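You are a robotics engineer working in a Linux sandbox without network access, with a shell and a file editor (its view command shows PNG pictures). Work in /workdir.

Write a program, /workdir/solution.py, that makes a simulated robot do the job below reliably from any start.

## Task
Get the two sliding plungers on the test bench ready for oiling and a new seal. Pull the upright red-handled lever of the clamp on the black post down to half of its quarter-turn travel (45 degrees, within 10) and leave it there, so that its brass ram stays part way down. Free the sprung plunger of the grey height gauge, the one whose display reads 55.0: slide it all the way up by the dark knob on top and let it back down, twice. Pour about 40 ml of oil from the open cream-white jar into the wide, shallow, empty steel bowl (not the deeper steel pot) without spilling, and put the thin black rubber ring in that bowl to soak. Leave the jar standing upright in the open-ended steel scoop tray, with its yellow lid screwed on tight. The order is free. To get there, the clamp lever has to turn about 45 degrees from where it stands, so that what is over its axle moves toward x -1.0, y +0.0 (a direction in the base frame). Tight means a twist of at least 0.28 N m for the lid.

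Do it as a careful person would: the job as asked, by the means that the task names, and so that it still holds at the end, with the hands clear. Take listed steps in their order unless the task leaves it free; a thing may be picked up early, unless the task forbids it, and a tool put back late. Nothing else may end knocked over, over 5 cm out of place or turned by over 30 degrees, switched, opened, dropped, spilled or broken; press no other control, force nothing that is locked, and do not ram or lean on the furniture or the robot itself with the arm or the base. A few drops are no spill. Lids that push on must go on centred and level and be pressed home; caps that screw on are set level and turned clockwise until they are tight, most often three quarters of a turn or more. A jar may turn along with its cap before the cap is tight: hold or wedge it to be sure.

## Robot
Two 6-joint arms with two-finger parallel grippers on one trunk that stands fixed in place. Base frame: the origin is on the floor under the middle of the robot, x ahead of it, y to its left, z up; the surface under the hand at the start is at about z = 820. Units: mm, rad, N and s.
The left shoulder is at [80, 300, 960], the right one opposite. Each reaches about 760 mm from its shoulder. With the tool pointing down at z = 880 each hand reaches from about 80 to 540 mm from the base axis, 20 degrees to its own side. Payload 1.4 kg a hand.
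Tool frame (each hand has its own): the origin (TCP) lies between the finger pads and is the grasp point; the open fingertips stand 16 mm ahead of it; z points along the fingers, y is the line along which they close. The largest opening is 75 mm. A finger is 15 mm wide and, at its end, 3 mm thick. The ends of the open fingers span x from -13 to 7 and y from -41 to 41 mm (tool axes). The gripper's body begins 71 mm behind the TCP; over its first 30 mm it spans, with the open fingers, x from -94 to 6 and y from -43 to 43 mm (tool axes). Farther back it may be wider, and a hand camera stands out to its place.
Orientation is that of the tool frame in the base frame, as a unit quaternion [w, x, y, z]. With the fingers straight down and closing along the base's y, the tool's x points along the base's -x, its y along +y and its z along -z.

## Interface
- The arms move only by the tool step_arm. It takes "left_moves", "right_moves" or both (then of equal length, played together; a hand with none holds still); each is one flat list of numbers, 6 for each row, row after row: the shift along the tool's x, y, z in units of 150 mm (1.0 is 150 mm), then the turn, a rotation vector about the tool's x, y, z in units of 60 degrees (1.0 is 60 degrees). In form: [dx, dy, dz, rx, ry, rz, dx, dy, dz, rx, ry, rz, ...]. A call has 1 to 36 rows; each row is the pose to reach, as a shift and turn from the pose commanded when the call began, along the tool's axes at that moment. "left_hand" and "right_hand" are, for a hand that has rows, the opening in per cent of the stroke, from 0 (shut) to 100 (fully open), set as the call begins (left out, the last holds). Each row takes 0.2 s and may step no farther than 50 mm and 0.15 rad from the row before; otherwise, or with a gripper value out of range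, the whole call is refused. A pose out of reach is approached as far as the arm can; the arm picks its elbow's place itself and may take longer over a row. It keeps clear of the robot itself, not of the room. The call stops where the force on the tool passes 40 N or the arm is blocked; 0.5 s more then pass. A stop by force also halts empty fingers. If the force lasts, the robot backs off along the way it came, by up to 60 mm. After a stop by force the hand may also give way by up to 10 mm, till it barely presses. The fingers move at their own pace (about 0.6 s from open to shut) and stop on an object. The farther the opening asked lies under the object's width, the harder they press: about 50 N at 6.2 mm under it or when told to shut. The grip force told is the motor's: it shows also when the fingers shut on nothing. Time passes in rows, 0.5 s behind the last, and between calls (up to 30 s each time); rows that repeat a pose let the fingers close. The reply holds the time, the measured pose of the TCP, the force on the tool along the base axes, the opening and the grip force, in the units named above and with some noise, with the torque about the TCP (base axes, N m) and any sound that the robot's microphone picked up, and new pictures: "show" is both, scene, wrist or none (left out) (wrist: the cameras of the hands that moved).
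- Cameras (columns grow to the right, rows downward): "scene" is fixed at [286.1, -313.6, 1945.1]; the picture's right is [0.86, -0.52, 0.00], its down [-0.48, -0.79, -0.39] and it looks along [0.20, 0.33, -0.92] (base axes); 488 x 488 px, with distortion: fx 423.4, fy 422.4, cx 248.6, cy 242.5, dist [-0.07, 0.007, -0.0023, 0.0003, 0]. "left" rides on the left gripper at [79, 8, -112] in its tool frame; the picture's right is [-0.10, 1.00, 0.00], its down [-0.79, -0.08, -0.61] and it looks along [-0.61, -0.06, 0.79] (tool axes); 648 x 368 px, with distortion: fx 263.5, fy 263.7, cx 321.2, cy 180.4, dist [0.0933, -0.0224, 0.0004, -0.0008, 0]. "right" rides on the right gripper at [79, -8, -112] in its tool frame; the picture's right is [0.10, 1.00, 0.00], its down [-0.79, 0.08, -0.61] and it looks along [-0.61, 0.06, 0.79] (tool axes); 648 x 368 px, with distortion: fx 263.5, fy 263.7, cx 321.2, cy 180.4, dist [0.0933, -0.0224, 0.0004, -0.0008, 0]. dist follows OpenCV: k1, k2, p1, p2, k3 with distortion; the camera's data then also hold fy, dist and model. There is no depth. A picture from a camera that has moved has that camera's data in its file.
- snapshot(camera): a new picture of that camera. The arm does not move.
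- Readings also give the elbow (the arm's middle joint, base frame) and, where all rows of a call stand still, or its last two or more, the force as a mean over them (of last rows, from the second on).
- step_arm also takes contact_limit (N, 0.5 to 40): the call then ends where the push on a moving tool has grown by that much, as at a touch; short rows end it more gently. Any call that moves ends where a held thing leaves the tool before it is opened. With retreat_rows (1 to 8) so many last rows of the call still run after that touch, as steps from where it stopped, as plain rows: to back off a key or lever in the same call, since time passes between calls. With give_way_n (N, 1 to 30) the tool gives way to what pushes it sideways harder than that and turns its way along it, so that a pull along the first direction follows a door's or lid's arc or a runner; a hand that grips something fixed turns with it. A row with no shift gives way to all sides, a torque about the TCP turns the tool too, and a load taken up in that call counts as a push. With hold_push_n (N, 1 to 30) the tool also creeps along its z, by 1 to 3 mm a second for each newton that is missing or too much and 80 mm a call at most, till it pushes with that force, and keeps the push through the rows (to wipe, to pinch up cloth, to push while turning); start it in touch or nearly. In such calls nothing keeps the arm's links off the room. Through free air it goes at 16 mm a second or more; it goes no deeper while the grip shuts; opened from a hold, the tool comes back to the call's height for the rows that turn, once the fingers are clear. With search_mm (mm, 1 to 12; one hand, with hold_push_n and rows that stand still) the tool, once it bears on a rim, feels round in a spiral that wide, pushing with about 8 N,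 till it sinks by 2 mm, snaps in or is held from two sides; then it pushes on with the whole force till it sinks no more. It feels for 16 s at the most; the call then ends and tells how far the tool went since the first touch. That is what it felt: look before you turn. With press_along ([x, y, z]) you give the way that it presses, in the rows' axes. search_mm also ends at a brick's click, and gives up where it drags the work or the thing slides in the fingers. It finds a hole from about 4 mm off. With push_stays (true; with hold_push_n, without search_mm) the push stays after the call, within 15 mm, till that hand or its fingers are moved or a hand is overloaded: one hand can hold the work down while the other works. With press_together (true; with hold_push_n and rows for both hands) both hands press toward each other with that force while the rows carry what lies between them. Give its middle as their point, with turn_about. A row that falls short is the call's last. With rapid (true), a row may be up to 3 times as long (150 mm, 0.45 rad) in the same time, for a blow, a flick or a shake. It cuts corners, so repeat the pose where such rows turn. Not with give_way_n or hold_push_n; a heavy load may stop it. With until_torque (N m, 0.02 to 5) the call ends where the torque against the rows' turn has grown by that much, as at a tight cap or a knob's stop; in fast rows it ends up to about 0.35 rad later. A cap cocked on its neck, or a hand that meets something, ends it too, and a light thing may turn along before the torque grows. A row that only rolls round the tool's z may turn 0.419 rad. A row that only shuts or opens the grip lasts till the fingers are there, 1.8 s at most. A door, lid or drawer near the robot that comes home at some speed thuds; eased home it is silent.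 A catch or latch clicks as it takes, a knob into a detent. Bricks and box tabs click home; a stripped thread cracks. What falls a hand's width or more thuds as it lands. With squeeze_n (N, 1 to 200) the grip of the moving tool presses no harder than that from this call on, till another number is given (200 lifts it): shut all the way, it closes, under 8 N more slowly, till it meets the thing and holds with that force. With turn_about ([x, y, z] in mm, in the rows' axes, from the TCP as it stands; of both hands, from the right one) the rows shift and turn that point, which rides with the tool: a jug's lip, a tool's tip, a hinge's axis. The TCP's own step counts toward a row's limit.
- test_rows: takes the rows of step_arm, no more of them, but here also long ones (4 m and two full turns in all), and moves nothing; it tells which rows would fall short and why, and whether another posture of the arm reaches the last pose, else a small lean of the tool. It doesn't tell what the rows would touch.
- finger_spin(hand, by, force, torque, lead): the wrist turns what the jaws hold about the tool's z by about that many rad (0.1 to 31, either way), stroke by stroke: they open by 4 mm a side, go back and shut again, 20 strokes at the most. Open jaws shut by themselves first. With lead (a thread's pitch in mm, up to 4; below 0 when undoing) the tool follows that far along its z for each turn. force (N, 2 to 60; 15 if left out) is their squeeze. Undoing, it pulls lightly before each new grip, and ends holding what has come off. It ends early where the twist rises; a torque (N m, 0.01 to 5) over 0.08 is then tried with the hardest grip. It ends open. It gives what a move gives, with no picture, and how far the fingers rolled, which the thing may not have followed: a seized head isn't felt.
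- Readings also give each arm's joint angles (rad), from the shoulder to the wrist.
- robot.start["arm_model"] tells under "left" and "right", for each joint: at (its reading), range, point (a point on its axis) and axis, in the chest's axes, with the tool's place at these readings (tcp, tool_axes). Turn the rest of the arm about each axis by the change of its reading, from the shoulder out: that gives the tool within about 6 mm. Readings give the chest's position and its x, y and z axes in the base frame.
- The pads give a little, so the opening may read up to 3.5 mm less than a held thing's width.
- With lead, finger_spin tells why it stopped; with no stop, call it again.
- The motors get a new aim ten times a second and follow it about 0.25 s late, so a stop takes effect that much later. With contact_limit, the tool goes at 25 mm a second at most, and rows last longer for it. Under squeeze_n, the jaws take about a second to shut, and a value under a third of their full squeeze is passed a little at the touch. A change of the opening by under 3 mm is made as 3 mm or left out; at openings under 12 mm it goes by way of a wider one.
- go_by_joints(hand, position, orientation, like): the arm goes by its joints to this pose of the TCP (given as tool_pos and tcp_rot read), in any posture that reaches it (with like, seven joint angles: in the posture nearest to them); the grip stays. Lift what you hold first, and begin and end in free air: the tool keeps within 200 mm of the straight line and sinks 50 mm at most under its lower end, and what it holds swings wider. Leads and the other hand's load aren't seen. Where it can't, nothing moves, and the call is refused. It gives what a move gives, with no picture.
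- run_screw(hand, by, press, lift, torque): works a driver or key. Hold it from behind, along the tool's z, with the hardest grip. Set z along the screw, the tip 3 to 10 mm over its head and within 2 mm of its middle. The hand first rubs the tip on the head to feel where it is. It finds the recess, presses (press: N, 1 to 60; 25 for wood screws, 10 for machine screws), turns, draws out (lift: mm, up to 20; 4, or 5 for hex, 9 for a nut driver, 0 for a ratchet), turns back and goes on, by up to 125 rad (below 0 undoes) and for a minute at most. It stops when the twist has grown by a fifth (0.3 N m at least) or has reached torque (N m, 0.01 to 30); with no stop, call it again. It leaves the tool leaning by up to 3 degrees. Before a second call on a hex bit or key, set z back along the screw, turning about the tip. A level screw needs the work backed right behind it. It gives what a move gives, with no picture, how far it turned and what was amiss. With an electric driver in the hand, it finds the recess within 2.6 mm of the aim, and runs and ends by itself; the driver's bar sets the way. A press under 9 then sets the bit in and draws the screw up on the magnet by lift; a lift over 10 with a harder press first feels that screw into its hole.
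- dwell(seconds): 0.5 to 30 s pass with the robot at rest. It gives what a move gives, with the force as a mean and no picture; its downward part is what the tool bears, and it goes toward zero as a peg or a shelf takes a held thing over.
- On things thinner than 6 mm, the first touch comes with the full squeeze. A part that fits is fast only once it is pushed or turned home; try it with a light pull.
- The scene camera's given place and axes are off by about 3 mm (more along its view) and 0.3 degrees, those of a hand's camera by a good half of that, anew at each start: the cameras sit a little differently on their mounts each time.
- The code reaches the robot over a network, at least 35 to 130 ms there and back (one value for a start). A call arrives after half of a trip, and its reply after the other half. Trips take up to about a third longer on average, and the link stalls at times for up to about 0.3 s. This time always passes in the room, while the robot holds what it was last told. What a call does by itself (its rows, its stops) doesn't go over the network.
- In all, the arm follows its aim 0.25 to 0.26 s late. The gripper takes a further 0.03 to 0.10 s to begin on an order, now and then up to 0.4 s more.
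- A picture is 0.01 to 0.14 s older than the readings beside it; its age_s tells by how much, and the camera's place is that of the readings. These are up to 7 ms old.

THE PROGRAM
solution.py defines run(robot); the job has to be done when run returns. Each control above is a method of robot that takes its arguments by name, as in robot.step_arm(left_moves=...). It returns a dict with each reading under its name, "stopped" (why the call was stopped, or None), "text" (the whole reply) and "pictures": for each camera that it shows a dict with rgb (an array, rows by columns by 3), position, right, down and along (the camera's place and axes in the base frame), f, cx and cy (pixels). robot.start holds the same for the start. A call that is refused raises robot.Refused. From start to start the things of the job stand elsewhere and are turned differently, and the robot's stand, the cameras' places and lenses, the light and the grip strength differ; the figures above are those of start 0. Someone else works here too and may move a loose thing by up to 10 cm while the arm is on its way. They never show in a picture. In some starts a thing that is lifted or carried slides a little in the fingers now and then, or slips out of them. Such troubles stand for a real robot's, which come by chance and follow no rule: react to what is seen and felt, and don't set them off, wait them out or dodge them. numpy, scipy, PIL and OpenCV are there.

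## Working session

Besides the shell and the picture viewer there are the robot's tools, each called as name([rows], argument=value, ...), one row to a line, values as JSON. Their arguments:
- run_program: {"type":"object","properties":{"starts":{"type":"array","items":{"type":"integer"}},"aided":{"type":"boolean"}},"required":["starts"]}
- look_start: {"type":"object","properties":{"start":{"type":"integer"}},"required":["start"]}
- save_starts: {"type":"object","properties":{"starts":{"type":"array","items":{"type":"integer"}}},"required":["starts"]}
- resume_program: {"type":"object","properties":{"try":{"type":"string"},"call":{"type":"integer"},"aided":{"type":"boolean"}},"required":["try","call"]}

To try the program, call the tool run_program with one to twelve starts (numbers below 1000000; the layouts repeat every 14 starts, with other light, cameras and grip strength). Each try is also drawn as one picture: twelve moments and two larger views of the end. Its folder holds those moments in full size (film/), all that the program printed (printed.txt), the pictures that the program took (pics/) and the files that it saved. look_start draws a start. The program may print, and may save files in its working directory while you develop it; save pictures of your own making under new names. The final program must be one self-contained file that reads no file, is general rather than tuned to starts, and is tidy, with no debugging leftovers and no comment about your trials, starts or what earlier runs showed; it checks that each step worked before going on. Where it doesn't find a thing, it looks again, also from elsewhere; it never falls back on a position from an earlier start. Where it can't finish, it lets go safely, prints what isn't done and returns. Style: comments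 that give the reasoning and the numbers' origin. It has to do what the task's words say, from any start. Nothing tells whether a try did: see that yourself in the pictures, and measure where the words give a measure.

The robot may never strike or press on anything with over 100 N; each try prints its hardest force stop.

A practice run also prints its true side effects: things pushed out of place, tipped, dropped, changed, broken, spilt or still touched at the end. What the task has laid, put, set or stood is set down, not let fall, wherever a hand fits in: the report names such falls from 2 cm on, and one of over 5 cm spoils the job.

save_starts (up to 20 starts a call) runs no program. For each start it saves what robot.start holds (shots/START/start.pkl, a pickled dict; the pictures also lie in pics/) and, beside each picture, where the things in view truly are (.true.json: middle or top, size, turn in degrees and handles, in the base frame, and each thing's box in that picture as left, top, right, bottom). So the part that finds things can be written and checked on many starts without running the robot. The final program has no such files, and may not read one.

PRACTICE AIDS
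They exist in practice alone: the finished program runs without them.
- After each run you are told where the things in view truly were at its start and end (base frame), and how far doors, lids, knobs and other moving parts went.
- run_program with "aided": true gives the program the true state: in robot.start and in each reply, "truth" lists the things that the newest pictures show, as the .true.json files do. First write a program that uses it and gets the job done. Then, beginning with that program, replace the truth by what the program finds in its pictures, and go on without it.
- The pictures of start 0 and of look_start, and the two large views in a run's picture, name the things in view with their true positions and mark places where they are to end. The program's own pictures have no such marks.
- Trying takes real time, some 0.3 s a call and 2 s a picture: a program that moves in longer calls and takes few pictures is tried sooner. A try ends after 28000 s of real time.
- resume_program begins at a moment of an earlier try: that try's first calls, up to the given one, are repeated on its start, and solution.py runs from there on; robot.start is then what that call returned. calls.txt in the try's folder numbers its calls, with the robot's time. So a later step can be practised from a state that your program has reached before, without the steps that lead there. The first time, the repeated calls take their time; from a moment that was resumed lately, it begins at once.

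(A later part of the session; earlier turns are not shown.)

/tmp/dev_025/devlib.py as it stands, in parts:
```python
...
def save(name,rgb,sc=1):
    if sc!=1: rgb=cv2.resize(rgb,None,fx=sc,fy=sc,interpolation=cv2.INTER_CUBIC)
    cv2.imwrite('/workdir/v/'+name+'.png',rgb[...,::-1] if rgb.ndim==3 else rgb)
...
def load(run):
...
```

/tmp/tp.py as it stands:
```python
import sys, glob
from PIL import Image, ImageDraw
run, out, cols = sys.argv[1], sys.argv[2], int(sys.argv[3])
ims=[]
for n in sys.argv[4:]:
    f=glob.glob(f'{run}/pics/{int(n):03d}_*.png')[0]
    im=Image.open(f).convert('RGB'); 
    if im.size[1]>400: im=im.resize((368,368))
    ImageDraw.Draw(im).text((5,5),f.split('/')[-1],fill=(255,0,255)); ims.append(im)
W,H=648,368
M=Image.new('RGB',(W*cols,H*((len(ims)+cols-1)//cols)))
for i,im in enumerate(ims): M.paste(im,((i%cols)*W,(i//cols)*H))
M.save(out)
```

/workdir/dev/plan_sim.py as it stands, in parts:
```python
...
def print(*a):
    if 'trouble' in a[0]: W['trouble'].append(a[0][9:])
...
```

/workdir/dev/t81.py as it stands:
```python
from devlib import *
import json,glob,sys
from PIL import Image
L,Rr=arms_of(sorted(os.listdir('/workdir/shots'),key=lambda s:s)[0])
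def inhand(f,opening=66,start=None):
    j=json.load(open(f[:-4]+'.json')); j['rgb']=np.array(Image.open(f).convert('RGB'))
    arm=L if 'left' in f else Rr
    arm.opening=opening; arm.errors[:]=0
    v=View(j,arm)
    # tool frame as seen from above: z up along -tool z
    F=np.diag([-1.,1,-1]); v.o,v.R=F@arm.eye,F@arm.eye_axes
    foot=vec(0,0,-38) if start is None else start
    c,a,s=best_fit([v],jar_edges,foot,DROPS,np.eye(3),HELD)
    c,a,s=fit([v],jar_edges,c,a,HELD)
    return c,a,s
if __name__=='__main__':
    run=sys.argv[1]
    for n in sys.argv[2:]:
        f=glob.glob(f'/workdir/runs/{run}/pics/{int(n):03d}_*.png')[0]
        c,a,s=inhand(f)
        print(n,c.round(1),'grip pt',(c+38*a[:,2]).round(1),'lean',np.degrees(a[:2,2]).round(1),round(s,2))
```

View /workdir/v/037_ends.png

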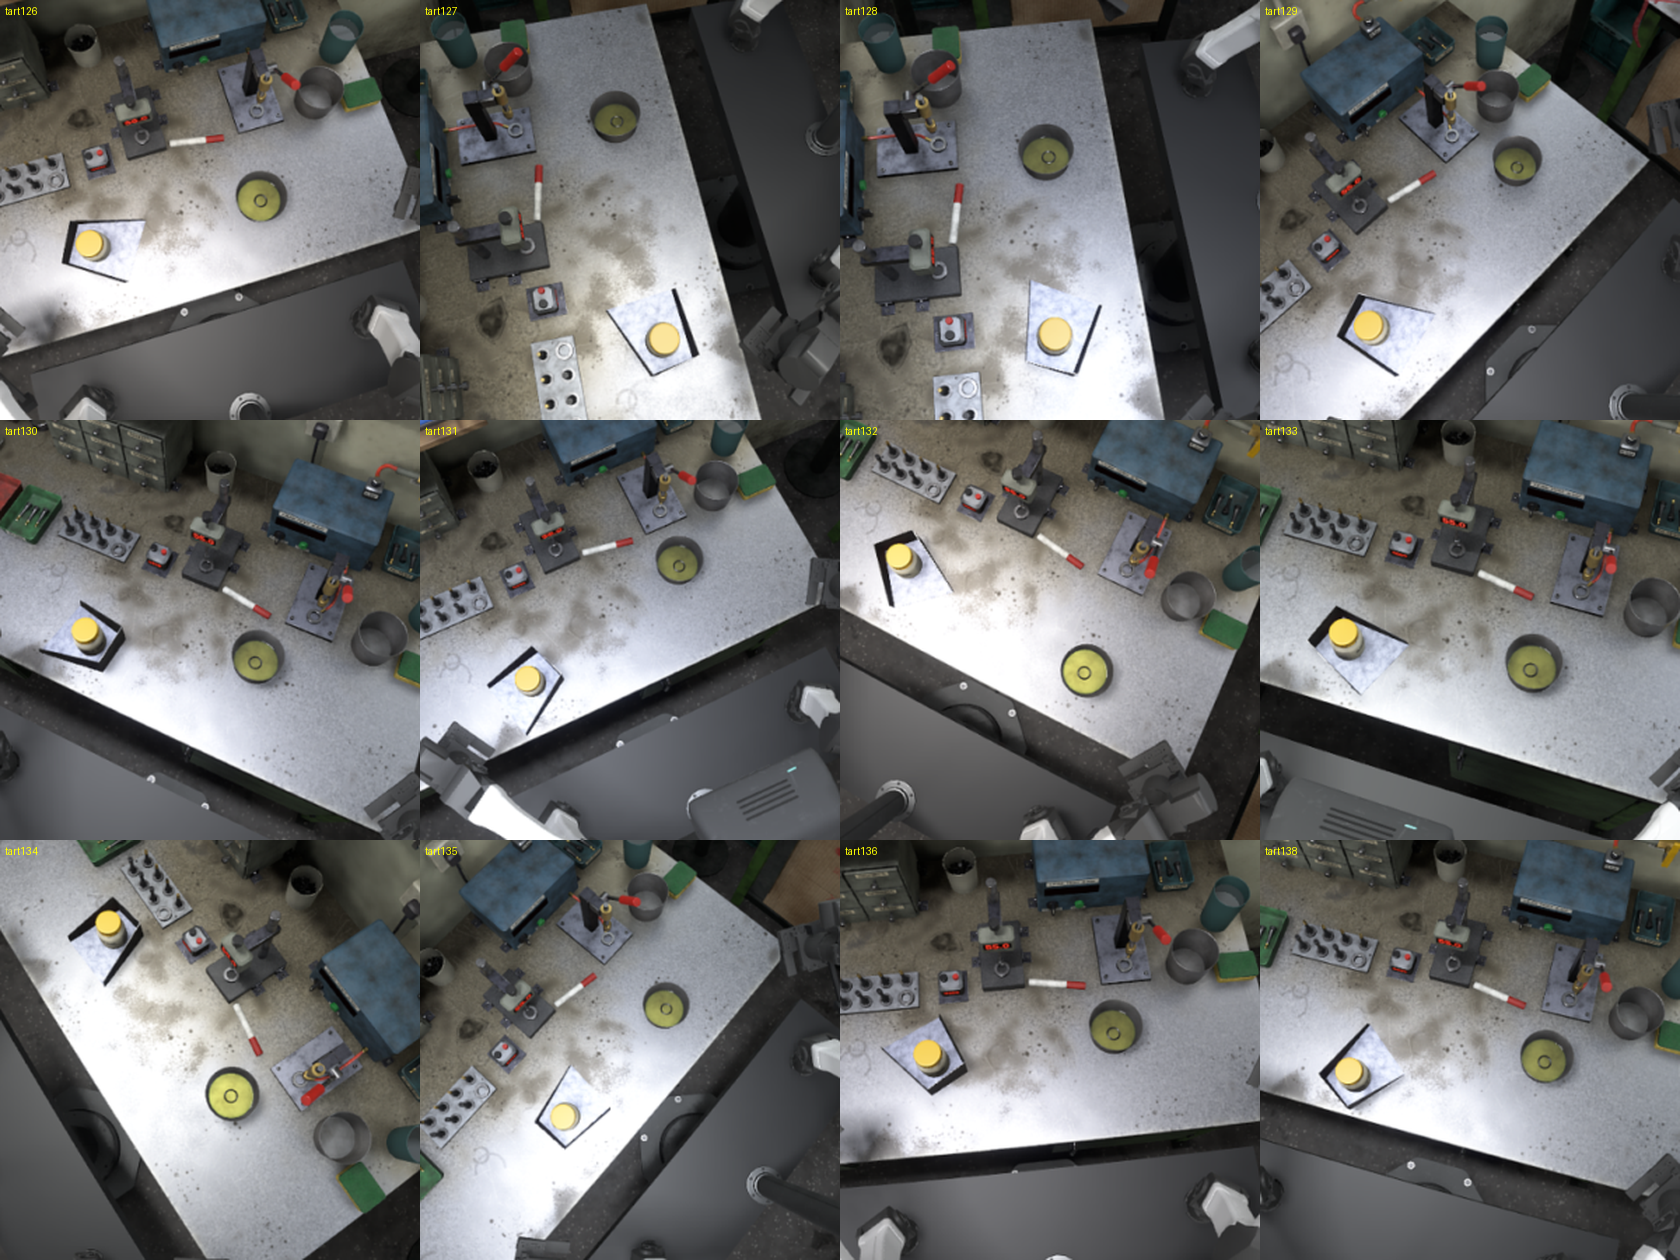

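```bash
cd /workdir; python3 /tmp/tp.py runs/037_start129 v/a.png 3 61 63 123; python3 /tmp/tp.py runs/037_start131 v/b.png 3 61 63 123; python3 /tmp/tp.py runs/037_start126 v/c.png 3 110 116 125; python3 -c "
from PIL import Image
ims=[Image.open(f'v/{n}.png') for n in 'abc']; M=Image.new('RGB',(1944,368*3))
for i,m in enumerate(ims): M.paste(m,(0,368*i))
M.resize((1458,828)).save('v/037_troubles.png')"; cd dev; python3 t81.py 037_start126 134 135 137 | cut -c1-90
```

```text
134 [ -0.5   1.  -64.5] grip pt [  0.9   0.7 -26.5] lean [ 2.1 -0.4] 0.93
135 [ -0.4   1.1 -64.5] grip pt [  0.9   0.7 -26.5] lean [ 2.1 -0.5] 0.93
137 [ -0.4   0.9 -64.7] grip pt [  1.    0.6 -26.7] lean [ 2.1 -0.4] 0.92
```

View /workdir/v/037_troubles.png

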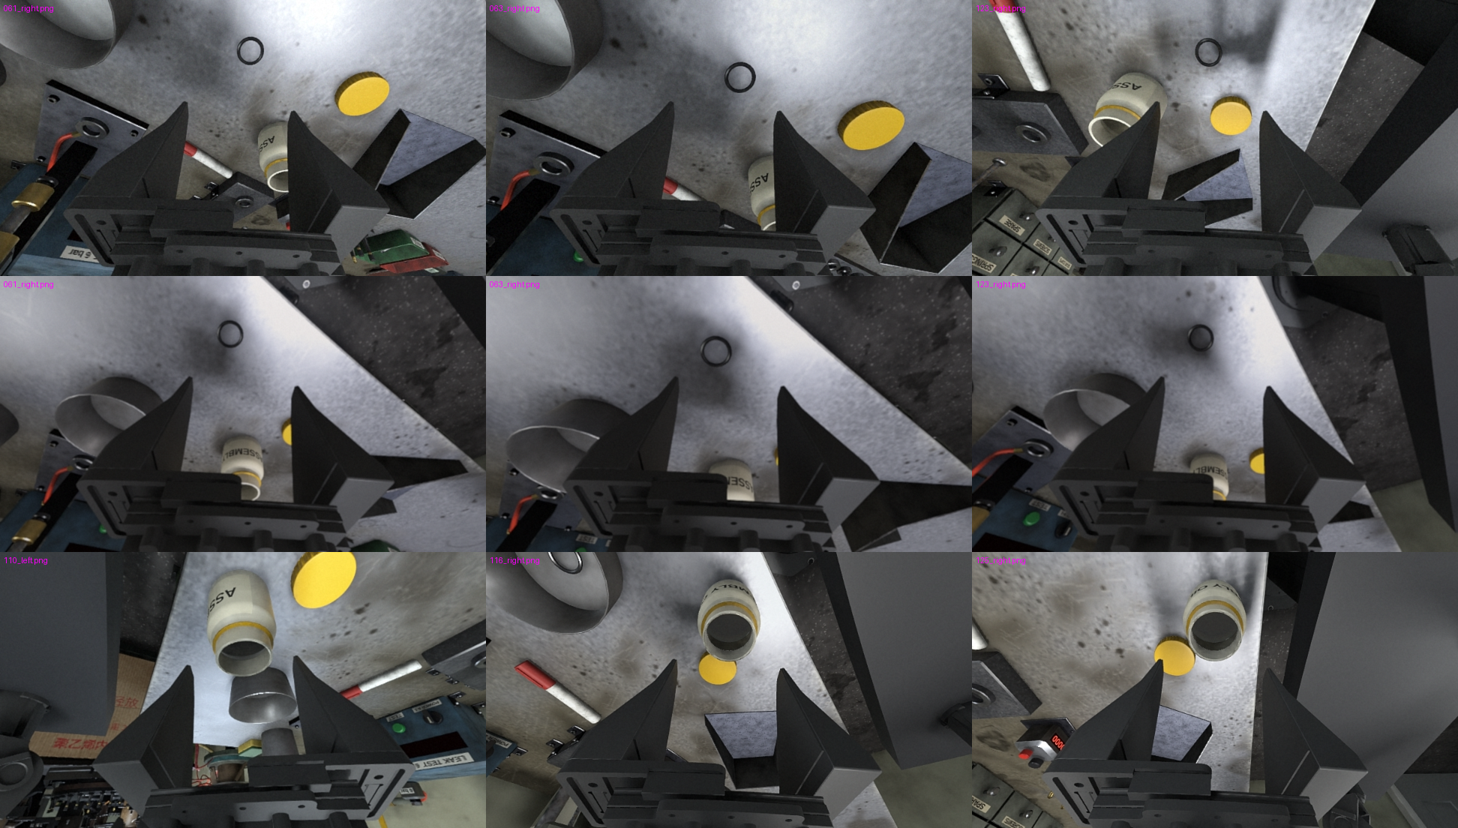

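```bash
cd /workdir/runs; ls | sed -E 's/_start[0-9]+//' | uniq -c | tr '\n' ';' | tr -s ' '; echo; python3 - <<'EOF'
import glob,os,pickle
for r in sorted(glob.glob('*')):
    n=r[:3]
    if not n.isdigit() or n in('030','032','035','037'): continue
    if os.path.exists(r+'/log.pkl'):
        try: d=pickle.load(open(r+'/log.pkl','rb'))
        except Exception as e: print(r,'unreadable',type(e).__name__); continue
        t=d.get('truth0') if isinstance(d,dict) else '?'
        if t is None: print(r,'log without truth', len(open(r+'/calls.txt').readlines()) if os.path.exists(r+'/calls.txt') else None)
    else:
        print(r,'no log',len(open(r+'/calls.txt').readlines()) if os.path.exists(r+'/calls.txt') else None, len(open(r+'/solution.py').readlines()) if os.path.exists(r+'/solution.py') else None)
EOF
```

```text
 1 003; 2 004; 1 005; 1 006; 1 007; 1 008; 1 009; 1 010; 1 011; 1 012; 1 013; 1 014; 1 015; 1 016; 1 017; 1 018; 1 019; 1 020; 1 021; 12 022; 1 023; 1 024; 12 025; 4 026; 12 027; 12 028; 5 029; 12 030; 12 032; 2 033; 8 034; 12 035; 4 036; 12 037;
005_start2 no log 72 122
007_start7 no log None None
```

```bash
cd /workdir/runs; cat 005_start2/printed.txt | head -5 | cut -c1-160; grep -c truth 005_start2/solution.py; grep -n "def run" -A12 005_start2/solution.py | cut -c1-140; tail -2 005_start2/calls.txt; cd ..; cmp solution.py dev/bak/final_c.py && echo "solution.py is the clean final"
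```

```text
STOP stopped in row 16 (left hand): the force on the tool changed by as much as was asked; the commanded pose now lies on the row's line, as far along as the to
STOP stopped in row 18 (left hand): the force on the tool changed by as much as was asked; the commanded pose now lies on the row's line, as far along as the to
1
85:def run(robot):
86-    np.set_printoptions(precision=1,suppress=True,linewidth=150)
87-    W=World(robot); L,R=W.L,W.R
88-    f=open('out.txt','w'); P=lambda *a:print(*a,file=f,flush=True)
89-    a=L; K=a.kin; st={'q':K.at.copy()}
90-    def qq(): return K.ik(a.p,a.R,a.q)[0]
91-    def cmd(q,n=1,hold=0,**kw):
92-        p0,R0=K.fk(st['q']); rows=[]
93-        for i in list(range(1,n+1))+[n]*hold:
94-            p,Rr=K.fk(st['q']+(q-st['q'])*i/n); rows+=list(R0.T@(p-p0)/150)+list(logR(R0.T@Rr)/(np.pi/3))
95-        r=W.do('step_arm',left_moves=[float(x) for x in rows],**kw); st['q']=q.copy(); return r
96-    def show(t):
97-        p,Rr,Pp,X=K.fk(a.q,True); tau=np.cross(X,p-Pp)@a.F/1000+X@a.T
71 106.1 s step_arm
72 106.2 s snapshot
solution.py is the clean final
```

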